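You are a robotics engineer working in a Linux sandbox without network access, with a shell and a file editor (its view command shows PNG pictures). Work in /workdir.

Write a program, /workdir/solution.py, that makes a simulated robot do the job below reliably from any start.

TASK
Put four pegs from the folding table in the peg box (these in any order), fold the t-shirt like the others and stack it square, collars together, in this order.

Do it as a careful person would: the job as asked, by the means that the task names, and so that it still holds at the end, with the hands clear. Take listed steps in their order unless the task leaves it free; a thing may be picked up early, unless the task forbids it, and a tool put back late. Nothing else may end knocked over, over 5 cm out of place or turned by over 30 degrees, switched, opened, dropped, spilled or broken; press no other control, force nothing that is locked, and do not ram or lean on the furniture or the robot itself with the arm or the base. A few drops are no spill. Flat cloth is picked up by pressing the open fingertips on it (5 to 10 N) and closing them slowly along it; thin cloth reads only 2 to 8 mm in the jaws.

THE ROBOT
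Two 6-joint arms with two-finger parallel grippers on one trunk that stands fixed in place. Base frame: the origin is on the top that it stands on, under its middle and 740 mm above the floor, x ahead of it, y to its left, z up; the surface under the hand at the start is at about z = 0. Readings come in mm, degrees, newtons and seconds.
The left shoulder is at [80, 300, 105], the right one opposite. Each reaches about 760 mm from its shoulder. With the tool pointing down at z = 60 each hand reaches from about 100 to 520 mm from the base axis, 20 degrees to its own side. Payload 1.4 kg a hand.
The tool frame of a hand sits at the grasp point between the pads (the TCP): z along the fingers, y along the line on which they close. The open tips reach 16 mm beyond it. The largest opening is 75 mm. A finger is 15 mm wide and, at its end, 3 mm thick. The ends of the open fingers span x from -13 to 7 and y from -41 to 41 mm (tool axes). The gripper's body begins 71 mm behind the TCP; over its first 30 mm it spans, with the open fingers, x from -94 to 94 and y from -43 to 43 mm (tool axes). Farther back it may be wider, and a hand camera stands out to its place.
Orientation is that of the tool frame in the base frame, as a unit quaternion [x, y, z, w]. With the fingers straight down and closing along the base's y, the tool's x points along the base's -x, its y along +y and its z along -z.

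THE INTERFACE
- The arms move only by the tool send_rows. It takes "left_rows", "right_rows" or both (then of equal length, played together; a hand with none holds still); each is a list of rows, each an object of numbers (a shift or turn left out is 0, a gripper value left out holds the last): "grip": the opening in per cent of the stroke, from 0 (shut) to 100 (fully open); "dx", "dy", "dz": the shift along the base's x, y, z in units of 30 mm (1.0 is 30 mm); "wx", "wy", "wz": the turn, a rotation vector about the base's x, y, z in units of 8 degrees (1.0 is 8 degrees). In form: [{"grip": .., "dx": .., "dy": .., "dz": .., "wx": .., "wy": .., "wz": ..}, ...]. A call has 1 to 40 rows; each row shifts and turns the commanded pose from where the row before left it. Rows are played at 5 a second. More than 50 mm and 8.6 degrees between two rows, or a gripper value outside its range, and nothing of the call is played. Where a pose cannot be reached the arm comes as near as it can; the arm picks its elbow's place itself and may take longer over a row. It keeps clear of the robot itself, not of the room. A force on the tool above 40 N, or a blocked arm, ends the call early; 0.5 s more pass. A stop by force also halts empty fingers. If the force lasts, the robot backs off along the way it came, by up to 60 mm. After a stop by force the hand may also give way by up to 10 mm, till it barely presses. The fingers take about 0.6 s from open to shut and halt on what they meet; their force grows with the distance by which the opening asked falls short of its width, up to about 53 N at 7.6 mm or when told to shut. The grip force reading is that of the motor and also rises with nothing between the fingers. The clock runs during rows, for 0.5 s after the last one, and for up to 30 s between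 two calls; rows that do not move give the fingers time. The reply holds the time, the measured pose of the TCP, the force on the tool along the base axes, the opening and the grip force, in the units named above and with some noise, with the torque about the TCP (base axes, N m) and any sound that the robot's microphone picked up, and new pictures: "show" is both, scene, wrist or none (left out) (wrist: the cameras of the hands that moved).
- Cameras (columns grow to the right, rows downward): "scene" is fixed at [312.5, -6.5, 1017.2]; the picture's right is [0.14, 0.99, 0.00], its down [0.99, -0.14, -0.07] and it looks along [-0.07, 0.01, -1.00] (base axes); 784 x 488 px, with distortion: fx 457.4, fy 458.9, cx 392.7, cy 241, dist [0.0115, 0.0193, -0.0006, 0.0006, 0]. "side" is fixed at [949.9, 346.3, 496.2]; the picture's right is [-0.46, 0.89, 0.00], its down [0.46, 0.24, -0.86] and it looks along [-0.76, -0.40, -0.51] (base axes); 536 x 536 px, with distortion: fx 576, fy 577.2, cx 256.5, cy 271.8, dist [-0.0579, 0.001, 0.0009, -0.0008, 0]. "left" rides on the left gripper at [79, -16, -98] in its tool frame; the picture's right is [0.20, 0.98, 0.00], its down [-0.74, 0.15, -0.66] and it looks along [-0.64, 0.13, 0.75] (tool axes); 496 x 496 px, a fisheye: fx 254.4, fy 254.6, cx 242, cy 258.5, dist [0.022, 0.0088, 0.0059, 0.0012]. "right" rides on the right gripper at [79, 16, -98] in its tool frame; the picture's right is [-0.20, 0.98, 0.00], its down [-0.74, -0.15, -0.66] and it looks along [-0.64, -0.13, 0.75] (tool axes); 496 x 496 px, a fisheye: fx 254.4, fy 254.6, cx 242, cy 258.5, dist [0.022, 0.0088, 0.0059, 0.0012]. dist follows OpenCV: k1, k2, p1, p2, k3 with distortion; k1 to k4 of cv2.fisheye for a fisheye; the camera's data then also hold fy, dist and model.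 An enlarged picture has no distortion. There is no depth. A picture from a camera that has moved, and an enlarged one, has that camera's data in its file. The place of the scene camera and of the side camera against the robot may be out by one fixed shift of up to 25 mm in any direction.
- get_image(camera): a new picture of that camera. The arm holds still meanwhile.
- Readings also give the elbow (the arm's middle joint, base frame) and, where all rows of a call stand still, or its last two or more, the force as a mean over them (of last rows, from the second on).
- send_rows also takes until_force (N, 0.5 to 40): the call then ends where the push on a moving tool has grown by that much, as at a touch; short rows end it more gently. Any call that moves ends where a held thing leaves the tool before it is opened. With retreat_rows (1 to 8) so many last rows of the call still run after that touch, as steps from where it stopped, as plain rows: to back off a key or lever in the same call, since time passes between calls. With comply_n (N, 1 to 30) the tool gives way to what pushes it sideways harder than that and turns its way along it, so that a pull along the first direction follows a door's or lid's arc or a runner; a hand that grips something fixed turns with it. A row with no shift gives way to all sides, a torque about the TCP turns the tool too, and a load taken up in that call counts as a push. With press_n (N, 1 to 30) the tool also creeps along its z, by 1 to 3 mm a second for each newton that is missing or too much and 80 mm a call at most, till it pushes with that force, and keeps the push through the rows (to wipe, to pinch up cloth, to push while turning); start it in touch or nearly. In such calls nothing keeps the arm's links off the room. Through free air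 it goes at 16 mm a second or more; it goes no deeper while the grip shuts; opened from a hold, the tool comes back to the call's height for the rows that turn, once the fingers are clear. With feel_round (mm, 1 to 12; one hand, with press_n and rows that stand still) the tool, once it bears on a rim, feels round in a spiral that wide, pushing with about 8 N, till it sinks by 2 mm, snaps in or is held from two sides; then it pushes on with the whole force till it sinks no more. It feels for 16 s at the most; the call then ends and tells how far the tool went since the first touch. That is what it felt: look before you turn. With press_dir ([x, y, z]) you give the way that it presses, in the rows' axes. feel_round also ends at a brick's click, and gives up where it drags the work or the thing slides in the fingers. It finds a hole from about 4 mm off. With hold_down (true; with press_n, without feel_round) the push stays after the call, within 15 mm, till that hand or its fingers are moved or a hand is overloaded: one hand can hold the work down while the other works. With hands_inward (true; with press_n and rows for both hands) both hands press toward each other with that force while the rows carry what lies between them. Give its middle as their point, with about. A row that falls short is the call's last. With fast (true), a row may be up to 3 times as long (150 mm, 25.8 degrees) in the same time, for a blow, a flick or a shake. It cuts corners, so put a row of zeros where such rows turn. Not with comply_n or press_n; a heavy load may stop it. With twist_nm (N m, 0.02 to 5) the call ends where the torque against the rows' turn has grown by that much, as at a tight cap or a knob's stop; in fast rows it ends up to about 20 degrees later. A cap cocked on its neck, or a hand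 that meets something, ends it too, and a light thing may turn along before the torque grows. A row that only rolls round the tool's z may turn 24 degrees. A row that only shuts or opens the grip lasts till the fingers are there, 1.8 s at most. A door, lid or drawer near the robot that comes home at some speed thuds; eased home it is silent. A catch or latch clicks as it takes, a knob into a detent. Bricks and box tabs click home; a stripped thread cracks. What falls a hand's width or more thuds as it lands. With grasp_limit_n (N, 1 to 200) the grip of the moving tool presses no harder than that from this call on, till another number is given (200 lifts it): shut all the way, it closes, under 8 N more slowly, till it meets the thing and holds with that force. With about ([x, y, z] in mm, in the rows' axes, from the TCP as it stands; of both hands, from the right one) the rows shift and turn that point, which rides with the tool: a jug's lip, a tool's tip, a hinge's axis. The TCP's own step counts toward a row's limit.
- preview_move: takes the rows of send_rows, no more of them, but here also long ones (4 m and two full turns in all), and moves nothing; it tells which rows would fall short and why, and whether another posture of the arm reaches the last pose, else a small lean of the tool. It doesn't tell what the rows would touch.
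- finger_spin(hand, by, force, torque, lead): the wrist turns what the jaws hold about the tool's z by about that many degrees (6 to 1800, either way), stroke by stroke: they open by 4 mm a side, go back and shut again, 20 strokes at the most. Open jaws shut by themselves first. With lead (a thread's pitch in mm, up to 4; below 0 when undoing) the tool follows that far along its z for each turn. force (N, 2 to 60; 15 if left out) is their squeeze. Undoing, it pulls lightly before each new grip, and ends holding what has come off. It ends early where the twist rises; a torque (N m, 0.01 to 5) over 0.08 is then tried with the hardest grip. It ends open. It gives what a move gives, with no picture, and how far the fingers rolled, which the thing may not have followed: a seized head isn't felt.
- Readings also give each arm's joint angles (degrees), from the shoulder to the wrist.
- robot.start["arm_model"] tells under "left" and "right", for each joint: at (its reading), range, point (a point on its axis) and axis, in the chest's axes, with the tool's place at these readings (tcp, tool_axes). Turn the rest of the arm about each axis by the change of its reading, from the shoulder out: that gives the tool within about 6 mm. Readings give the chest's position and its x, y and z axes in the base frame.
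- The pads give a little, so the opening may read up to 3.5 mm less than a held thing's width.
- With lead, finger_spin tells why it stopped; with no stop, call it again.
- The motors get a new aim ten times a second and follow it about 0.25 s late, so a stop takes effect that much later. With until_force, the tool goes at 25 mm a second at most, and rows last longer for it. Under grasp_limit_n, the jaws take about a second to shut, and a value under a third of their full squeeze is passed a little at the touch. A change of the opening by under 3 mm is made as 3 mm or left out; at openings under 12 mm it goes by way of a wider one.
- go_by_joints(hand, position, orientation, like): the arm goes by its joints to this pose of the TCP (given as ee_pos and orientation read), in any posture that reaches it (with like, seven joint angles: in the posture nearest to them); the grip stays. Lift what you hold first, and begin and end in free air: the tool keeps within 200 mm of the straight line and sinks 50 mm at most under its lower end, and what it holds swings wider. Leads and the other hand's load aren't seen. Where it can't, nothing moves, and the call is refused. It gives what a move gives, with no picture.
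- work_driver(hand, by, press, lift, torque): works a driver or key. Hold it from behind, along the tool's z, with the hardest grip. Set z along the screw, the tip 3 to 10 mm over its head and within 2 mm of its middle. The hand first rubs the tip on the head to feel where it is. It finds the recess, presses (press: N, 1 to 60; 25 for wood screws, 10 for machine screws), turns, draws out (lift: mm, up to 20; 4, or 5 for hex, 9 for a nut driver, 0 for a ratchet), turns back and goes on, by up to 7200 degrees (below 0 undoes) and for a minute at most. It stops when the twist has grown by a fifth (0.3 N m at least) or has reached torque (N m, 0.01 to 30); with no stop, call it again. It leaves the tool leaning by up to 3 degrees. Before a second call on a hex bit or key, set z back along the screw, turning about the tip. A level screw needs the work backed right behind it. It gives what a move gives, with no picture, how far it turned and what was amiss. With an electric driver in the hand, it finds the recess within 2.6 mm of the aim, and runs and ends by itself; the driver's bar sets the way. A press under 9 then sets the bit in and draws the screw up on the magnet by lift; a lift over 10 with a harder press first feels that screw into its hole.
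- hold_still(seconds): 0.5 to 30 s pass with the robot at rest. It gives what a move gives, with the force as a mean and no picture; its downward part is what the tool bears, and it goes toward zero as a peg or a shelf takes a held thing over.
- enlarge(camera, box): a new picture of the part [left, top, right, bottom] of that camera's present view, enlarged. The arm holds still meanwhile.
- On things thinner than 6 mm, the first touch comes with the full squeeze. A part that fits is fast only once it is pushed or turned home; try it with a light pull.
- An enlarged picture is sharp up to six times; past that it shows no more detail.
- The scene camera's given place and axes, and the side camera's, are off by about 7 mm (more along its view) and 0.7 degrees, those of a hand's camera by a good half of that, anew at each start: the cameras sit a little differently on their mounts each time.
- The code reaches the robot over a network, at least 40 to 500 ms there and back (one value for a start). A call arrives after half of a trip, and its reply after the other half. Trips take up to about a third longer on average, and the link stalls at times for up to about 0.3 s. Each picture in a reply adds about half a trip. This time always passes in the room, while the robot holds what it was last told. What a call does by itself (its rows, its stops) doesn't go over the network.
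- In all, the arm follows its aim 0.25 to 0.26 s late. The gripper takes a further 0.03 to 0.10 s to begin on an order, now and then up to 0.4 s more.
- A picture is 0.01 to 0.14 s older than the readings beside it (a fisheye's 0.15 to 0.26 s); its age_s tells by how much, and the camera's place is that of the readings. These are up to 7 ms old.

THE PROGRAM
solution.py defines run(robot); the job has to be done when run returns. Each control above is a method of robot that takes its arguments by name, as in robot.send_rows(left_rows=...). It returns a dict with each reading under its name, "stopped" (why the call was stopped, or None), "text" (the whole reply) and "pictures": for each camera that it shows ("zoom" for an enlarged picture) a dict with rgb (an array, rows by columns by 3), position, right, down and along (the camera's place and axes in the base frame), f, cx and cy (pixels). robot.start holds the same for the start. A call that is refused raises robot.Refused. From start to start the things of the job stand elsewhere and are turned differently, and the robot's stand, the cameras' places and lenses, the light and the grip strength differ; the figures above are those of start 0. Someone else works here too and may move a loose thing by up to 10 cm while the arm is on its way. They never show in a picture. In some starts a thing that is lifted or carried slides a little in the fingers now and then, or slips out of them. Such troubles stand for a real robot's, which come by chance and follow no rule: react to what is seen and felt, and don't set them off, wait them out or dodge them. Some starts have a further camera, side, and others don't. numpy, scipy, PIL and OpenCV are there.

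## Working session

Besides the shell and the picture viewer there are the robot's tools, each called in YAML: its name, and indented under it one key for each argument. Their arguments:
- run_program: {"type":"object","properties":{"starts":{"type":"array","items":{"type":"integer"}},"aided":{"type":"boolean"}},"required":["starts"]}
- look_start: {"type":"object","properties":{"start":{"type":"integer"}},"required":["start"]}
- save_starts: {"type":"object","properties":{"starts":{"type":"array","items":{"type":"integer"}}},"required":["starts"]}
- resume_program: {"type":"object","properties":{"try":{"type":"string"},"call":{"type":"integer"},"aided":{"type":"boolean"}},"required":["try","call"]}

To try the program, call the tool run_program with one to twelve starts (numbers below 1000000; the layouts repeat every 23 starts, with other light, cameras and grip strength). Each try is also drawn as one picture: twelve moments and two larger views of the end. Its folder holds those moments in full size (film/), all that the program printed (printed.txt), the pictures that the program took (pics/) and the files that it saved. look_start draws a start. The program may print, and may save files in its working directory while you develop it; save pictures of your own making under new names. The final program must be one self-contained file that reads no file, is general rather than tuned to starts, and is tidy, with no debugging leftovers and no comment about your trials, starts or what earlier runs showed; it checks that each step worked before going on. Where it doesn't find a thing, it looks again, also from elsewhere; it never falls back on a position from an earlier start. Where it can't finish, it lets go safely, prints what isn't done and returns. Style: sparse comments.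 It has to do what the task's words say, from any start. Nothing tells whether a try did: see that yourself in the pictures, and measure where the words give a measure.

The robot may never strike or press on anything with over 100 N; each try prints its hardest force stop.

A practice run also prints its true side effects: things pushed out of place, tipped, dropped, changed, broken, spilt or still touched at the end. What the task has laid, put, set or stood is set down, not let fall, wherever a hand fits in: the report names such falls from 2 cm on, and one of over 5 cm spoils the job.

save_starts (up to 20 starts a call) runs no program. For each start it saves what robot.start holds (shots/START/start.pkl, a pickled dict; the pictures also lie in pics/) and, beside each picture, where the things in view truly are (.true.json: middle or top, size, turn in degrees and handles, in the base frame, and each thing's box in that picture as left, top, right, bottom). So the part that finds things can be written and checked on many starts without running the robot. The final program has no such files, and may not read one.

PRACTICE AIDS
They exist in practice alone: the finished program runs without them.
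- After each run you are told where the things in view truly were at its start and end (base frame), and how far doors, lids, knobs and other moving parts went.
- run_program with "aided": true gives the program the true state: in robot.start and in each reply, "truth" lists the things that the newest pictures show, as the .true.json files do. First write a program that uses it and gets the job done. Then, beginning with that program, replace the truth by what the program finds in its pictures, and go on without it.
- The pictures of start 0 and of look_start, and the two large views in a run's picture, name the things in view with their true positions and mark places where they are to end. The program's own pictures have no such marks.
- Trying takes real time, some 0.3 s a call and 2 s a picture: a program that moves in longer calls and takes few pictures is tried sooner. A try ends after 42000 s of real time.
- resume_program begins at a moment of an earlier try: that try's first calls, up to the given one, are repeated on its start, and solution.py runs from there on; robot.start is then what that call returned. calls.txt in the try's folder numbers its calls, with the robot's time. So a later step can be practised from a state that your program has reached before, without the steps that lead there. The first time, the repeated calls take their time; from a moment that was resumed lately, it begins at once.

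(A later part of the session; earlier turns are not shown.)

```bash
cd /workdir && cat src/c_view.py src/d_things.py
```

```text
CELL = 2.0
ORIGIN = np.array([-80.0, -660.0])
GRID = np.stack(np.meshgrid(np.arange(ORIGIN[0], 900, CELL), np.arange(ORIGIN[1], 660, CELL), indexing='ij'), -1)


def place_of(cells):
    return ORIGIN + CELL * np.asarray(cells, float)


def cell_of(points):
    return (np.asarray(points, float)[..., :2] - ORIGIN) / CELL


def disc(radius):
    return cv2.getStructuringElement(cv2.MORPH_ELLIPSE, (2 * int(round(radius / CELL)) + 1,) * 2)


def grown(mask, radius):
    change = cv2.dilate if radius > 0 else cv2.erode
    return change(mask.astype(np.uint8), disc(abs(radius))) > 0


def filled(polygon):
    mask = np.zeros(GRID.shape[:2], np.uint8)
    return cv2.fillPoly(mask, [np.round(cell_of(polygon)[:, ::-1] * 16).astype(np.int32)], 1, shift=4) > 0


def rectangle(centre, yaw, length, width):
    return centre + np.array([[1, 1], [-1, 1], [-1, -1], [1, -1]]) * (length / 2, width / 2) @ [way(yaw), way(yaw + 90)]


def largest(mask, weight=None):
    labels, count = ndimage.label(mask)
    if count == 0:
        return mask
    return labels == 1 + np.argmax(ndimage.sum(mask if weight is None else weight, labels, range(1, count + 1)))


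def sample(image, points):
    return ndimage.map_coordinates(image.astype(np.float32), np.moveaxis(cell_of(points), -1, 0), order=1)


def on_table(place, rays):
    return place[:2] - rays[:, :2] * place[2] / rays[:, 2:]


class View:
    """A picture with its camera's pose."""

    def __init__(self, picture, place=None, axes=None, clear=None):
        self.picture = picture
        self.place = np.array(picture['position'], float) if place is None else place
        self.axes = np.stack([picture['right'], picture['down'], picture['along']], 1) if axes is None else axes
        self.clear = np.ones(picture['rgb'].shape[:2], np.uint8) if clear is None else clear

    def moved(self, change):
        return View(self.picture, self.place + change[:3], rotation(change[3:]) @ self.axes, self.clear)

    def on_arm(self, arm, p, R):
        """The view as it truly lies when the tool reads as (p, R)."""
        q, S = arm.true_pose(p, R)
        place = q + S @ (R.T @ (self.place - p) + arm.errors[9:12])
        return View(self.picture, place, S @ rotation(arm.errors[12:15]) @ R.T @ self.axes, self.clear)

    def hide_gripper(self, p, R, opening):
        cam = self.picture
        v, u = np.indices(self.clear.shape)
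        a, b = (u - cam['cx']) / cam['f'], (v - cam['cy']) / cam['f']
        r = np.hypot(a, b) + 1e-6
        angle = r / (1 + cam.get('dist', [0])[0] * r * r)
        rays = np.stack([a / r * np.sin(angle), b / r * np.sin(angle), np.cos(angle)], -1) @ (R.T @ self.axes).T
        eye = R.T @ (self.place - p)
        hidden = r > 1.1
        for x in (14, -16):
            hit = eye + rays * ((x - eye[0]) / np.minimum(rays[..., :1], -1e-3))
            side, z = np.abs(hit[..., 1]) - opening / 2, hit[..., 2]
            hidden |= (z < 24) & (side > -7) & (side < 16 - 0.45 * z) | (z < -45)
        self.clear = (~hidden).astype(np.uint8)

    def pixels(self, points):
        cam = self.picture
        x, y, z = np.moveaxis((points - self.place) @ self.axes, -1, 0)
        k = cam.get('dist')
        if cam.get('model') == 'fisheye':
            r = np.hypot(x, y) + 1e-9
            t = np.arctan2(r, z)
            gain = t * np.polyval([*k[::-1], 1], t * t) / r
            a, b = x * gain, y * gain
        else:
            a, b = x / np.maximum(z, 1), y / np.maximum(z, 1)
            if k is not None:
                r2 = np.minimum(a * a + b * b, 2)
                gain = np.polyval([k[4], k[1], k[0], 1], r2)
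                a, b = (a * gain + 2 * k[2] * a * b + k[3] * (r2 + 2 * a * a),
                        b * gain + 2 * k[3] * a * b + k[2] * (r2 + 2 * b * b))
        return np.stack([cam['f'] * a + cam['cx'], cam.get('fy', cam['f']) * b + cam['cy']], -1)

    def plan(self, z=0.0):
        """The picture laid onto the level z, and where it shows something."""
        uv = self.pixels(np.dstack([GRID, np.full(GRID.shape[:2], z)])).astype(np.float32)
        rgb = cv2.remap(self.picture['rgb'].astype(np.float32), uv, None, cv2.INTER_LINEAR, borderMode=cv2.BORDER_REPLICATE)
        seen = cv2.remap(self.clear, uv, None, cv2.INTER_NEAREST) > 0
        return rgb + 4, seen & (self.slant() < 2.6)

    def slant(self):
        return np.hypot(*np.moveaxis(GRID - self.place[:2], -1, 0)) / self.place[2]

    def grain(self, slant=9.0):
        """The fine pattern of the bare table top."""
        rgb, seen = self.plan()
        r, g, b = cv2.split(cv2.GaussianBlur(rgb, (0, 0), 1))
        wood = grown(seen & (r > 1.1 * g) & (r < 2 * g) & (g > 1.03 * b) & (g < 2.6 * b) & (self.slant() < slant), -6)
        level = np.log(rgb.sum(2) + 10)
        fine = cv2.GaussianBlur(level, (0, 0), 0.9) - cv2.GaussianBlur(level, (0, 0), 3)
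        scale = 3 * np.median(np.abs(fine[wood])) if wood.any() else 1.0
        return (np.tanh(fine / scale) * wood).astype(np.float32), wood


def slopes(image):
    both = cv2.GaussianBlur(np.dstack([cv2.Sobel(image, -1, 1, 0), cv2.Sobel(image, -1, 0, 1)]), (0, 0), 0.8)
    return (both / (both.std((0, 1)) + 1e-6)).astype(np.float32)


def rough_match(view, reference, known):
    """The shift, rise and turn of a wrist view that best lays its grain on the reference."""
    grain, wood = view.grain(1.0)
    if (wood & known).sum() < 2000:
        return None
    middle, half, search = np.argwhere(wood & known).mean(0), 75, 36
    target = slopes(cv2.getRectSubPix(reference, (2 * (half + search),) * 2, tuple(middle[::-1])))
    tries = []
    for yaw, scale in itertools.product(np.arange(-7.5, 8, 1.5), np.arange(0.88, 1.13, 0.03)):
        warp = cv2.getRotationMatrix2D(tuple(middle[::-1]), yaw, scale)
        warp[:, 2] += half - 0.5 - middle[::-1]
        score = cv2.matchTemplate(target, slopes(cv2.warpAffine(grain, warp, (2 * half,) * 2)), cv2.TM_CCORR)
        tries.append((score.max(), yaw, scale, *np.unravel_index(score.argmax(), score.shape)))
    _, yaw, scale, i, j = max(tries)
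    place = at(place_of(middle + (i - search, j - search)), 0) + scale * rot_z(yaw) @ (view.place - at(place_of(middle), 0))
    return np.r_[place - view.place, 0, 0, yaw]


def patch_matches(view, reference, known, search, slant):
    """Rays of the view, the table points they match, weights across the grain, and the patches tried."""
    grain, wood = view.grain(slant)
    n, edge = 16, 16 + search
    share = cv2.blur((wood & known).astype(np.float32), (2 * n, 2 * n))
    cells = edge + 12 * np.argwhere(share[edge:-edge:12, edge:-edge:12] > 0.7)
    found = []
    for r, c in cells:
        score = cv2.matchTemplate(reference[r - edge:r + edge, c - edge:c + edge], grain[r - n:r + n, c - n:c + n],
                                  cv2.TM_CCOEFF_NORMED).astype(float)
        i, j = np.unravel_index(score.argmax(), score.shape)
        if score[i, j] < 0.45 or not 0 < min(i, j) <= max(i, j) < 2 * search:
            continue
        s = score[i - 1:i + 2, j - 1:j + 2]
        mixed = (s[0, 2] + s[2, 0] - s[0, 0] - s[2, 2]) / 4
        curve = np.array([[2 * s[1, 1] - s[0, 1] - s[2, 1], mixed], [mixed, 2 * s[1, 1] - s[1, 0] - s[1, 2]]])
        if np.linalg.det(curve) > 1e-6:
            step = np.linalg.solve(curve, [s[2, 1] - s[0, 1], s[1, 2] - s[1, 0]]) / 2
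            if np.abs(step).max() < 1.5:
                found.append((at(place_of((r, c)), 0), place_of((r + i - search, c + j - search) + step),
                              np.linalg.cholesky(curve / np.trace(curve)).T))
    if len(found) < 10:
        return None
    points, targets, weights = map(np.array, zip(*found))
    return (points - view.place) @ view.axes, targets, weights, len(cells)


def mismatch(view, rays, targets, weights):
    return np.einsum('nij,nj->ni', weights, on_table(view.place, rays @ view.axes.T) - targets).ravel()


def match_grain(view, reference, known):
    """Matches between a wrist view and the scene camera's plan of the table, or None where unsure."""
    change = rough_match(view, reference, known)
    if change is None:
        return None
    for search, slant, spread in ((5, 0.8, 2.0), (5, 1.1, 1.5), (4, 1.4, 1.0), (3, 1.6, 0.5)):
        found = patch_matches(view.moved(change), reference, known, search, slant)
        if found is None:
            return None
        change = optimize.least_squares(lambda x: np.r_[mismatch(view.moved(x), *found[:3]), x[:3] / 60, x[3:] / 8],
                                        change, loss='cauchy', f_scale=spread).x
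    close = np.abs(mismatch(view.moved(change), *found[:3])).reshape(-1, 2).max(1) < 0.8
    return [part[close] for part in found[:3]] if close.sum() > max(25, 0.55 * found[3]) else None


def adjust(scene, shots, arms, homes):
    """Fits the arms' errors to (hand, reading, view, matches) shots; returns the scene camera's error."""
    spread = np.r_[[15.0] * 3, [0.6] * 3, np.tile([1.5] * 6 + [0.5] * 3 + [2.5] * 3 + [0.3] * 3 + [25] * 3, 2)]
    usual = np.zeros(42)
    usual[[12, 30]] = 0.8

    def residuals(x):
        arms['left'].errors, arms['right'].errors = x[6:24], x[24:]
        true_scene, parts = scene.moved(x[:6]), [(x - usual) / spread]
        parts += [(arms[hand].true_pose(p, R)[0] - p) / 2 for hand, (p, R) in homes.items()]
        for hand, reading, view, (rays, targets, weights) in shots:
            sights = (np.c_[targets, np.zeros(len(targets))] - scene.place) @ scene.axes @ true_scene.axes.T
            error = mismatch(view.on_arm(arms[hand], *reading), rays, on_table(true_scene.place, sights), weights)
            parts.append(6 * np.arcsinh(error / 2) / math.sqrt(len(error)))
        return np.concatenate(parts)

    best = optimize.least_squares(residuals, usual, x_scale=spread, max_nfev=30).x
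    residuals(best)
    return best[:6]


BOX = (140.0, 100.0, 40.0)
PILE_TOP = 42.0


def tints(view, z, table=None):
    """Brightness, redness and blueness against the table's wood, and where they are known."""
    rgb, seen = view.plan(z)
    if table is not None:
        seen &= table
    r, g, b = cv2.split(np.log(rgb))
    shades = np.stack([g, r - g, b - g])
    wood = seen & (r > g + 0.1) & (g > b) & (np.abs(GRID - (330, 0)) < 330).all(-1)
    level = np.median(shades[:, wood], 1) if wood.sum() > 200 else (4.7, 0.35, -0.4)
    return (*(shades - np.reshape(level, (3, 1, 1))), seen)


def find_table(views):
    """The table top as [[x0, y0], [x1, y1]]; sides out of view are left open."""
    wood, seen = np.zeros((2, *GRID.shape[:2]), bool)
    for view in views:
        _, red, blue, shown = tints(view, 0.0)
        red, blue = (cv2.GaussianBlur(c, (0, 0), 1.5) for c in (red, blue))
        shown &= ~seen & (view.slant() < 1.6)
        wood |= shown & np.where(blue < -0.3, (red > 0.02) & (red < 0.3), (np.abs(red + 0.25 * blue) < 0.07) & (blue < 0.4))
        seen |= shown
    limits = np.zeros((2, 2))
    for axis, strips in ((0, (-240, -80, 80, 240)), (1, (180, 300, 420, 540, 610))):
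        bands = [seen & (np.abs(GRID[..., 1 - axis] - strip) < 35) for strip in strips]
        counts = np.array([band.sum(1 - axis) for band in bands])
        share = (np.array([(wood & band).sum(1 - axis) for band in bands]) / np.maximum(counts, 20)).max(0)
        share = np.where((counts > 20).sum(0) > 2, share - 0.6, 0.001)
        middle = int(cell_of((330, 0))[axis])
        limits[0, axis] = ORIGIN[axis] + CELL * (middle - np.argmax(np.cumsum(share[middle::-1])))
        limits[1, axis] = ORIGIN[axis] + CELL * (middle + np.argmax(np.cumsum(share[middle:])))
    return limits


def find_box(view, table, guess=None):
    """Centre and yaw of the green box, from its outline."""
    bright, red, blue, seen = tints(view, BOX[2] / 2, grown(table, 30))
    rgb = view.plan(BOX[2] / 2)[0]
    green = seen & (red < -0.3) & (rgb[..., 1] > 1.14 * rgb[..., 2]) & (rgb[..., 1] > 0.97 * rgb[..., 0])
    green = grown(grown(green, -2), 2)
    green &= largest(grown(green, 16), green)
    if green.sum() < 700:
        return None
    cells = np.argwhere(green)
    hull = cv2.convexHull(place_of(cells).astype(np.float32))[:, 0]
    gain = np.where(filled(hull), 1.0, -1.0 * seen).astype(np.float32)
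    rows = np.cumsum(gain, 1)

    def loss(x):
        corners = rectangle(x[:2], x[2], *BOX[:2]) - view.place[:2]
        scales = (view.place[2] - BOX[2] / 2) / (view.place[2] - np.array([0, BOX[2]]))
        outline = cv2.convexHull((view.place[:2] + np.vstack([corners * s for s in scales])).astype(np.float32), clockwise=True)[:, 0]
        ring = np.linspace(outline, np.roll(outline, -1, 0), 41).transpose(1, 0, 2)
        return float((sample(rows, (ring[:, 1:] + ring[:, :-1]) / 2 - (0, CELL / 2)) * np.diff(ring[..., 0])).sum()) * -1

    centre, _, yaw = cv2.minAreaRect(hull)
    starts = [np.r_[centre, yaw + turn] for turn in (0, 45, 90, 135)] + ([np.r_[guess[0], guess[1]]] if guess else [])
    fits = [optimize.minimize(loss, x, method='Nelder-Mead', options=dict(
        initial_simplex=np.vstack([x, x + 10 * np.eye(3)]), xatol=0.3, fatol=5)) for x in starts]
    best = min(fits, key=lambda fit: fit.fun).x
    return best[:2], best[2] if guess is None else guess[1] + wrap(best[2] - guess[1], 180)


def find_pegs(view, table):
    """(centre, yaw) of the pale bars of a peg's size."""
    bright, red, blue, seen = tints(view, 13.0, table)
    smooth = cv2.GaussianBlur(bright, (0, 0), 0.7)
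    ground = cv2.medianBlur(np.clip(128 + 80 * smooth, 0, 255).astype(np.uint8), 31)
    contrast = np.where(seen & (np.abs(red + 0.08) < 0.25) & (blue < 0.5), smooth - (ground - 128.0) / 80, 0)
    labels, count = ndimage.label(grown(grown(contrast > 0.14, 4), -4))
    bare = (np.abs(red) < 0.14) & (np.abs(blue) < 0.45) & (np.abs(bright) < 0.6)
    pegs = []
    for index, window in enumerate(ndimage.find_objects(labels), 1):
        blob = labels[window] == index
        if not 80 < blob.sum() < 900:
            continue
        peak = np.percentile(contrast[window][blob], 85)
        points = GRID[window][blob & (contrast[window] > 0.5 * peak)]
        if peak < 0.22 or len(points) < 50:
            continue
        axis = np.linalg.eigh(np.cov(points.T))[1][:, 1]
        frame = np.array([axis, (-axis[1], axis[0])])
        low, high = np.percentile(points @ frame.T, (0.5, 99.5), axis=0)
        centre = (low + high) / 2 @ frame
        ring = filled(rectangle(centre, heading(axis), 130, 70)) & ~filled(rectangle(centre, heading(axis), 100, 40)) & seen
        if 62 < (high - low)[0] < 98 and 7 < (high - low)[1] < 26 and bare[ring].sum() > 0.45 * ring.sum():
            pegs.append((centre, heading(axis)))
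    return pegs


def measure_packet(mask):
    """Centre, yaw, length and width of a folded shirt's outline."""
    points = GRID[mask]
    _, (a, b), yaw = cv2.minAreaRect(points.astype(np.float32))
    yaw += 0 if a > b else 90
    for _ in range(3):
        along, across = points @ way(yaw), points @ way(yaw + 90)
        stations = along.min() + np.ptp(along) * np.linspace(0.2, 0.8, 9)
        middles = [(c.max() + c.min()) / 2 for c in (across[np.abs(along - s) < 7] for s in stations)]
        yaw += math.degrees(np.polyfit(stations, middles, 1)[0])
    frame = np.array([way(yaw), way(yaw + 90)])
    low, high = np.percentile(points @ frame.T, (0.03, 99.97), axis=0)
    return (low + high) / 2 @ frame, yaw, *(high - low + CELL)


def pile_mask(view, table):
    bright, red, blue, seen = tints(view, PILE_TOP - 8)
    rgb = view.plan(PILE_TOP - 8)[0]
    warm = seen & (rgb[..., 0] > 1.03 * rgb[..., 1]) & (rgb[..., 1] > 1.15 * rgb[..., 2]) & (red > -0.36)
    yellow = np.where(warm, 0.2 * np.clip(bright, -1, 0.6) - red - 0.4 * np.maximum(blue, -1), 0).astype(np.float32)
    broad = cv2.GaussianBlur(yellow * table, (0, 0), 14)
    mask = (cv2.GaussianBlur(yellow, (0, 0), 0.8) > max(0.1, 0.5 * broad.max())) & grown(table, 40)
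    core = np.maximum(broad - 0.6 * broad.max(), 0)
    shades = cv2.GaussianBlur(np.dstack([red, np.maximum(blue, -0.8), bright]), (0, 0), 0.8)
    for refine in (True, True, False):
        mask = largest(grown(grown(ndimage.binary_fill_holes(grown(grown(mask, 4), -4)), -6), 6), core)
        if not refine or mask.sum() < 1500:
            break
        hull = filled(cv2.convexHull(GRID[mask].astype(np.float32))[:, 0])
        inside, outside = shades[grown(hull, -6) & warm], shades[grown(hull, 50) & ~grown(hull, 20) & warm & table]
        if min(len(inside), len(outside)) > 200:
            levels = np.median(inside, 0), np.median(outside, 0)
            axis = np.linalg.solve(np.cov(inside.T) + np.cov(outside.T) + np.diag([1e-4, 1e-3, 0.03]), levels[0] - levels[1])
            mask = warm & grown(hull, 35) & ((shades - sum(levels) / 2) @ axis > 0)
    return mask, bright, seen


def find_pile(view, table):
    """Centre, heading of the collar end, length and width of the pile's top shirt; None if it is cut off."""
    mask, bright, seen = pile_mask(view, table)
    if mask.sum() < 5000 or (grown(mask, 6) & ~seen).sum() > 60:
        return None
    centre, yaw, length, width = measure_packet(mask)
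    notch = filled(cv2.convexHull(GRID[mask].astype(np.float32))[:, 0]) & ~mask
    relief = np.abs(cv2.GaussianBlur(bright, (0, 0), 1.5) - cv2.GaussianBlur(bright, (0, 0), 5)) * grown(mask, -22)
    ends = [filled(rectangle(centre + s * way(yaw) * (length / 2 - 45), yaw, 90, 110)) for s in (1, -1)]
    votes = sum((cue[ends[0]].sum() - cue[ends[1]].sum()) / (cue[ends[0] | ends[1]].sum() + floor) for cue, floor in ((notch, 60), (relief, 1)))
    return centre, yaw + (0 if votes > 0 else 180), length, width
```

```bash
cd /workdir && cat src/e_pegs.py src/f_shirt.py
```

```text
SURVEY_POSES = ((230, 100, -50), (420, 130, 30), (330, 240, -10), (330, -110, -100), (490, 110, -85), (210, -50, -45),
                (300, 40, -70), (380, 200, -60), (260, 160, -100))
PEG_SLOTS = ((0, 20, 0, 7), (0, -20, 0, 7), (17, 0, 48, 23), (-17, 0, 48, 23))
SEARCH_SPOTS = ((300, -200), (300, 200), (500, 0), (200, 0), (500, -350), (500, 350), (250, -450), (680, -100))


class Bench:
    """The table as the robot knows it: calibration, the pile, and the work with pegs and box."""

    def __init__(self, rig):
        self.rig = rig
        self.limits = self.table = None
        self.pile = None
        self.box = self.box_home = None

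    def look(self, region=None):
        self.rig.park()
        return self.rig.scene_view(region)

    def headroom(self, hand, w):
        """How far the gripper's body stays off the box and the pile."""
        points, gaps = self.rig.arms[hand].shell(w), []
        for centre, yaw, length, width, top in ((*self.box, *BOX), (*self.pile, PILE_TOP)):
            beside = np.abs((points[:, :2] - centre) @ rot_z(yaw)[:2, :2]) - (length / 2, width / 2)
            gaps.append(np.c_[beside, points[:, 2] - top].max(1).min())
        return min(gaps)

    def survey(self):
        """Relates both arms to the scene camera by the wood grain, then measures the pile."""
        rig = self.rig
        scene = self.look()
        self.mark_table([scene])
        reference, known = scene.grain()
        shots, glances = [], []
        for hand in HANDS:
            matched = 0
            for i, (x, y, yaw) in enumerate(SURVEY_POSES):
                if i >= 6 and matched >= 4:
                    break
                rig.travel({hand: waypoint((x, y * SIDE[hand]), 160, yaw * SIDE[hand])}, opening=0, rest=1)
                glances.append((hand, rig.reading(hand), rig.wrist_view(hand)))
                matches = match_grain(glances[-1][2], reference, known & self.table)
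                note('grain', hand, i, None if matches is None else len(matches[0]))  # dev
                if matches is not None:
                    shots.append((*glances[-1], matches))
                    matched += 1
            rig.park()
        rig.scene_error = adjust(scene, shots, rig.arms, rig.homes)
        note('calibration', rig.scene_error, rig.arms['left'].errors, rig.arms['right'].errors)  # dev
        for hand in HANDS:
            rig.sync(hand, rig.sent[hand])
        views = [scene.moved(rig.scene_error)] + [view.on_arm(rig.arms[h], *reading) for h, reading, view in glances]
        self.mark_table(views)
        self.measure_pile(views)

    def mark_table(self, views):
        self.limits = find_table(views)
        self.table = ((GRID > self.limits[0]) & (GRID < self.limits[1])).all(-1)
        note('table', self.limits.ravel())  # dev

    def measure_pile(self, views):
        masks = [pile_mask(view, self.table)[0] for view in views]
        spots = [GRID[m].mean(0) for m in sorted(masks, key=lambda m: abs(m.sum() - 10000))[:2] if m.sum() > 400]
        for spot in spots + [np.array(s, float) for s in SEARCH_SPOTS]:
            for radius in (150, 180, 210):
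                view = self.rig.peek(spot, radius)
                if view is None:
                    break
                pile = find_pile(view, self.table)
                note('pile', spot, pile)  # dev
                if pile and dist(pile[0], spot) < 45 and 150 < pile[3] < pile[2] < 300:
                    self.pile = pile
                    return
                mask = pile_mask(view, self.table)[0]
                if mask.sum() < 1500:
                    break
                spot = GRID[mask].mean(0)

    def search(self, finder):
        """What a finder makes of the scene picture or, failing that, of wrist pictures round the table."""
        found = finder(self.look())
        for spot in SEARCH_SPOTS:
            if found or not sample(self.table, np.array([spot], float))[0]:
                continue
            view = self.rig.peek(np.array(spot, float), 170)
            found = view and finder(view)
        return found

    def locate_box(self, guess=None):
        box = self.search(lambda view: find_box(view, self.table, guess))
        if not box:
            raise Failed('the peg box was not found')
        return box

    def loose_pegs(self, view, box):
        taken = filled(rectangle(*box, *BOX[:2])) | ~grown(self.table, -30)
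        for arm in self.rig.arms.values():
            taken |= filled(rectangle(arm.base + (0, 130 * arm.side), 0, 130, 380))
        if self.pile:
            taken |= grown(filled(rectangle(*self.pile)), 12)
        return [peg for peg in find_pegs(view, self.table) if sample(taken, peg[0][None])[0] < 0.5]

    def stow_pegs(self):
        stowed, tries, box = 0, [], None
        for _ in range(14):
            view = self.look()
            box = find_box(view, self.table, box) or self.locate_box()
            pegs = self.loose_pegs(view, box)
            note('pegs', stowed, box, pegs)  # dev
            if not pegs and stowed >= 4:
                return
            pegs = pegs or self.search(lambda v: self.loose_pegs(v, box))
            if not pegs:
                break
            peg = min(pegs, key=lambda p: dist(p[0], box[0]) + 500 * sum(dist(p[0], t) < 20 for t in tries))
            earlier = sum(dist(peg[0], t) < 20 for t in tries)
            tries.append(peg[0])
            stowed += self.stow(peg, box, PEG_SLOTS[min(stowed, 3)], view, earlier)
        if stowed < 4:
            raise Failed(f'only {stowed} of the four pegs are in the box')

    def grips(self, hand, p, closing, opening, height, tilts=(0,)):
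        """(cost, waypoint) of the ways to stand the fingertips at a height over p, closing along a heading."""
        arm, found = self.rig.arms[hand], []
        for yaw, lean, tilt in itertools.product(arm.yaws(p, closing), range(-36, 37, 6), tilts):
            w = waypoint(p, 0, yaw, lean * way(yaw) + tilt * way(yaw + 90))
            w[2] = height + tip_drop(w, opening)
            if arm.margin(w) > 4 and arm.margin(raised(w, w[2] + 25)) > 2:
                found.append((abs(lean) + 2.5 * abs(tilt) + 0.03 * abs(yaw - arm.radial(p)) + 0.01 * arm.span(p), w))
        return sorted(found, key=lambda option: option[0])

    def carried(self, hand, pick, start, goal, rise):
        """Waypoints that bring a thing, held at pick, from the pose start to the pose goal or its half turn."""
        arm, found = self.rig.arms[hand], []
        for turn in wrap(goal[1] - start[1], 180) + np.array([0, -180, 180]):
            w = raised(moved(pick, start, (goal[0], start[1] + turn)), pick[2] + rise)
            if abs(w[3] - arm.radial(w)) < 114 and arm.margin(w) > 4:
                found.append(w)
        return found

    def plan_peg(self, peg, goals, skip):
        """Hand, pick and place for the first of the goals that the arms can serve."""
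        refused = set()
        for (goal, rise), shift in itertools.product(goals, (0, 24, -24)):
            picks = [(cost, hand, pick) for hand in HANDS for cost, pick in
                     self.grips(hand, peg[0] + shift * way(peg[1]), peg[1] + 90, 36, 2, (0, 7, -7, 14, -14))]
            options = [(cost + 0.02 * abs(place[3] - pick[3]), hand, pick, place) for cost, hand, pick in picks
                       if (hand, *pick) not in refused for place in self.carried(hand, pick, peg, goal, rise)]
            options.sort(key=lambda option: option[0])
            for _, hand, pick, place in options[2 * skip:][:10]:
                inward = pick - np.r_[9 * unit(pick[:2] - self.rig.arms[hand].base), 4, 0, 0, 0]
                path = [raised(pick, 90), inward, pick, raised(pick, 90), raised(place, 90), place]
                if self.rig.can_follow({hand: path}):
                    return hand, pick, place, goal
                if not self.rig.can_follow({hand: path[:3]}):
                    refused.add((hand, *pick))
        return None

    def stow(self, peg, box, slot, view, skip):
        """Brings a peg into the box, or to a free spot that both hands reach. Returns whether it is in the box."""
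        rig = self.rig

        def seat(box):
            return box[0] + rot_z(box[1])[:2, :2] @ slot[:2], box[1] + slot[2]

        _, red, blue, seen = tints(view, 0.0, self.table)
        taken = ~seen | (np.abs(red) > 0.2)
        for centre, yaw in find_pegs(view, self.table):
            taken |= filled(rectangle(centre, yaw, 90, 30))
        room = ndimage.distance_transform_edt(~grown(grown(taken, -3), 3)) * CELL
        free = GRID.reshape(-1, 2)[np.argmax(np.minimum(room, 90) - 0.15 * np.linalg.norm(GRID - (280, 0), axis=-1))]
        goals = [(seat(box), slot[3])] + [((free, yaw), 1) for yaw in (0, 60, 120)]
        plan = self.plan_peg(peg, goals, skip) or self.plan_peg(peg, goals, 0)
        note('plan', plan)  # dev
        if plan is None:
            return False
        hand, pick, place, goal = plan
        to_box = goal is goals[0][0]
        rig.travel({hand: raised(pick, 85)}, opening=38, rest=1)
        others = [p[0] for p in find_pegs(view, self.table) if dist(p[0], peg[0]) > 5]
        close = [p[0] - peg[0] for p in find_pegs(rig.wrist_view(hand), self.table)
                 if dist(p[0], peg[0]) < 130 and all(dist(p[0], other) > 20 for other in others)]
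        note('hover', close)  # dev
        if close and min(map(np.linalg.norm, close)) > 14 and not skip:
            return False
        rig.move({hand: raised(pick, 45)}, speed=150)
        rig.move({hand: raised(pick, pick[2] - 7)}, speed=45, rest=1)
        note('touch', rig.pos(hand) - pick[:3])  # dev
        if rig.pos(hand)[2] > pick[2] + 9:
            rig.move({hand: raised(pick, 85)})
            return False
        rig.move({hand: raised(pick, rig.pos(hand)[2] + 1)}, speed=45)
        rig.jaws(hand, 0)
        if not 8 < rig.width(hand) < 24:
            rig.jaws(hand, 38)
            return False
        heap = grown(shirt_mask(view, self.table, 50.0), 60)
        way_over = np.array(rig.arms[hand].route(pick, place, 0))[:, :2]
        height = 145 if sample(heap, np.linspace(way_over[:-1], way_over[1:], 6)).any() else 85
        rig.move({hand: rig.arms[hand].route(pick, place, height) + [raised(place, 85)]}, rest=1)
        if to_box and rig.width(hand) > 8:
            now = find_box(rig.wrist_view(hand), self.table, box)
            note('box', now and (now[0] - box[0], wrap(now[1] - box[1], 180)))  # dev
            if now and (dist(now[0], box[0]) > 9 or abs(wrap(now[1] - box[1], 180)) > 8):
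                box = self.locate_box()
                options = self.carried(hand, pick, peg, seat(box), slot[3])
                to_box = bool(options)
                place = options[0] if options else raised(pick, pick[2] + 1)
                rig.travel({hand: raised(place, 85)}, rest=1)
        if rig.width(hand) < 8:
            return False
        rig.move({hand: raised(place, 62)}, speed=120)
        rig.move({hand: place}, speed=50, rest=1)
        held, height = rig.width(hand), rig.pos(hand)[2]
        note('place', held, height - place[2])  # dev
        if height > place[2] + 6:
            rig.move({hand: raised(place, height)})
        rig.jaws(hand, held + 7)
        rig.move({hand: rig.here(hand, 80)}, speed=150)
        return to_box and held > 8

    def plan_drag(self, stations):
        """Hand and waypoints that drag the box by a wall through poses (centre, yaw)."""
        box, options = self.box, []
        for hand, side in itertools.product(HANDS, (0, 90, 180, 270)):
            arm = self.rig.arms[hand]
            wall = box[0] + way(box[1] + side) * (BOX[side % 180 // 90] / 2 - 4)
            for cost, pick in self.grips(hand, wall, box[1] + side, 8, 24, (0, 6, -6)):
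                path = [pick] + [moved(pick, box, station) for station in stations]
                if all(arm.margin(w) > 4 and abs(w[3] - arm.radial(w)) < 114 for w in path):
                    crowding = max(0, 6 - arm.room(arm.sweep([raised(pick, 95)] + path + [raised(path[-1], 95)])))
                    options.append((cost + 10 * (side % 180 > 0) + 4 * crowding, hand, path))
        options.sort(key=lambda option: option[0])
        for _, hand, path in options[:20]:
            if self.rig.can_follow({hand: [raised(path[0], 95)] + path + [raised(path[-1], 95)]}):
                return hand, path, stations[-1]
        return None

    def drag_box(self, hand, path, goal):
        rig = self.rig
        rig.park([OTHER[hand]])
        rig.travel({hand: raised(path[0], 95)}, opening=32, rest=1)
        if not self.box_stands(hand):
            return
        outward = unit(path[0][:2] - self.box[0])
        for offset in (0, 10, -10):
            pick = path[0] + np.r_[offset * outward, 0, 0, 0, 0]
            rig.move({hand: [raised(pick, 72), pick]}, speed=70, rest=1)
            note('wall', offset, rig.pos(hand) - pick[:3])  # dev
            if rig.pos(hand)[2] < pick[2] + 9:
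                rig.jaws(hand, 0, grasp_limit_n=25)
                if 2 < rig.width(hand) < 15 and rig.move({hand: path[1:]}, speed=130, rest=1):
                    self.box = goal
                rig.jaws(hand, 22, grasp_limit_n=200)
                break
            rig.move({hand: raised(pick, 72)})
        rig.move({hand: rig.here(hand, 95)}, speed=150, rest=1)
        self.box_stands(hand)

    def box_stands(self, hand):
        """Whether the box is where it is thought to be; if not, its pose is put right."""
        now = find_box(self.rig.wrist_view(hand), self.table, self.box) or self.locate_box(self.box)
        note('box', now, self.box)  # dev
        if dist(now[0], self.box[0]) < 15 and abs(now[1] - self.box[1]) < 10:
            return True
        self.box = now
        return False

    def slide_box(self, goal):
        """Brings the box to a pose; near the trunk it goes straight in and out."""
        for _ in range(6):
            centre, yaw = self.box
            note('slide', self.box, goal)  # dev
            if dist(centre, goal[0]) < 18 and abs(yaw - goal[1]) < 10:
                return
            leave = enter = []
            if dist(centre, goal[0]) > 45:
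                leave = [(np.array([190.0, centre[1]]), yaw)] if centre[0] < 170 else []
                enter = [(goal[0] + (140, 0), goal[1])] if goal[0][0] < 100 else []
            halfway = np.array([280.0, (centre[1] + goal[0][1]) / 2]), (yaw + goal[1]) / 2
            plan = self.plan_drag(leave + enter + [goal]) or self.plan_drag(leave + [halfway])
            if plan is None:
                return
            self.drag_box(*plan)

    def clear_box(self):
        """Slides the box beside the trunk, to make room for the shirt."""
        self.box = self.box_home = self.locate_box()
        x = max(self.limits[0, 0], -45) + BOX[0] / 2 + 6
        for side in math.copysign(1, self.box[0][1]) * np.array([1, -1]):
            self.slide_box((np.array([x, 124 * side]), self.box[1] - wrap(self.box[1], 180)))
            if self.box[0][0] < 70:
                return
        raise Failed('the peg box could not be moved out of the way')

    def restore_box(self):
        if self.box_home:
            self.slide_box(self.box_home)
            if dist(self.box[0], self.box_home[0]) > 40 or abs(self.box[1] - self.box_home[1]) > 25:
                raise Failed('the peg box is not back in its place')


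HALF_SHIRT = np.array([(0, 155), (272, 160), (260, 203), (345, 243), (392, 160), (432, 55), (420, 30), (416, 0)], float)
SHIRT = np.vstack([HALF_SHIRT, HALF_SHIRT[-2::-1] * (1, -1)])
SHIRT_LENGTH = 432.0


class Frame:
    """Coordinates along a heading (s) and to the left of it (u)."""

    def __init__(self, origin, head):
        self.origin, self.head = np.array(origin, float), head
        self.axes = np.array([way(head), way(head + 90)])

    def __call__(self, *su):
        return self.origin + np.squeeze(su) @ self.axes

    def of(self, points):
        return (points - self.origin) @ self.axes.T


def cloth_in(view, table, z=4.0):
    """Where a view shows the shirt, where its white print, and where anything at all."""
    rgb, seen = view.plan(z)
    r, g, b = cv2.split(rgb)
    blue = grown(grown(seen & table & (b > 1.2 * r) & (b > 1.05 * g), -2), 2)
    within = ndimage.binary_fill_holes(grown(grown(blue, 20), -20))
    white = grown(grown(seen & within & ~blue & (r < 1.5 * b) & (g > 1.1 * np.median(g[blue] if blue.any() else g)), -2), 2)
    return blue | white, white, seen


def shirt_mask(view, table, z=4.0):
    return ndimage.binary_fill_holes(largest(cloth_in(view, table, z)[0]))


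def outline(mask, tolerance=0.0):
    contour = max(cv2.findContours(mask.astype(np.uint8), cv2.RETR_EXTERNAL, cv2.CHAIN_APPROX_NONE)[0], key=len)
    return place_of((cv2.approxPolyDP(contour, tolerance / CELL, True) if tolerance else contour)[:, 0, ::-1])


def depth_in(mask):
    """Distance from the mask's edge, negative outside."""
    inner, outer = (cv2.distanceTransform(m.astype(np.uint8), cv2.DIST_L2, 5) for m in (mask, ~mask))
    return CELL * np.where(mask, inner - 0.5, 0.5 - outer)


def along(corners, step=10.0):
    return np.vstack([np.linspace(a, b, max(2, int(dist(a, b) / step))) for a, b in zip(corners, corners[1:])])


def inward(mask, point):
    points = GRID[mask]
    return unit(points[np.linalg.norm(points - point, axis=1) < 45].mean(0) - point)


def loose_end(mask):
    """The tip of the lobe that sticks out most from a heap, and by how much it does."""
    rim = outline(largest(grown(grown(mask, -12), 12)))
    beyond = -sample(depth_in(grown(grown(mask, -30), 30)), rim)
    return rim[beyond.argmax()], beyond.max()


def farthest(mask, point):
    rim = outline(mask)
    return rim[np.argmax(np.linalg.norm(rim - point, axis=1))]


def find_hem(mask, head, tolerance):
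    """Frame in the middle of the hem, expected to head one way, and the hem's corners; None if no hem shows."""
    depth, found = depth_in(mask), []
    for left, right in itertools.permutations(outline(mask, 6), 2):
        half = dist(left, right) / 2
        hem = Frame((left + right) / 2, heading(left - right) - 90)
        if 120 < half < 170 and sample(depth, hem([(70, 0)] * 2))[0] > 40:
            misfit = sample(depth, hem(along([(110, half), (0, half), (0, -half), (110, -half)])))
            found.append((np.sqrt(np.mean(misfit ** 2)) + 0.12 * abs(half - 153) + 4 * (abs(wrap(hem.head - head)) > 40), hem, left, right))
    best = min(found, key=lambda option: option[0], default=None)
    note('hem', best and (best[0], best[1].origin, best[1].head, dist(*best[2:])))  # dev
    return best[1:] if best and best[0] < tolerance else None


def register(mask, frame, limits=(-200, 200)):
    """The frame moved so that the shirt's sides and neck, as far as they lie within limits across it, fit the outline."""
    pattern = along(np.vstack([SHIRT[-1:], SHIRT]))
    s, u = pattern.T
    pattern = pattern[(u > limits[0]) & (u < limits[1]) & (s > 60) & ((s < 250) | (np.abs(u) < 120))]
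    depth = depth_in(mask)
    fit = optimize.least_squares(lambda x: sample(depth, Frame(frame.origin + x[:2] - 100, frame.head + (x[2] - 100) / 3)(pattern)),
                                 np.full(3, 100.0), diff_step=0.01, loss='soft_l1', f_scale=3).x - 100
    return Frame(frame.origin + fit[:2], frame.head + fit[2] / 3)


def flaws(mask, hem):
    """How far the outline misses that of the spread shirt, at the body and at the sleeves."""
    half = along(np.array([(45, 0), (45, 155), (250, 160), (385, 135), (432, 55), (416, 0)], float))
    depth, s = depth_in(mask), hem.of(outline(mask))[:, 0]
    body = max(-sample(depth, hem(np.vstack([half, half * (1, -1)]))).min(), -s.min(), s.max() - SHIRT_LENGTH)
    return body, -sample(depth, hem([(315, 190), (315, -190)])).min()
```

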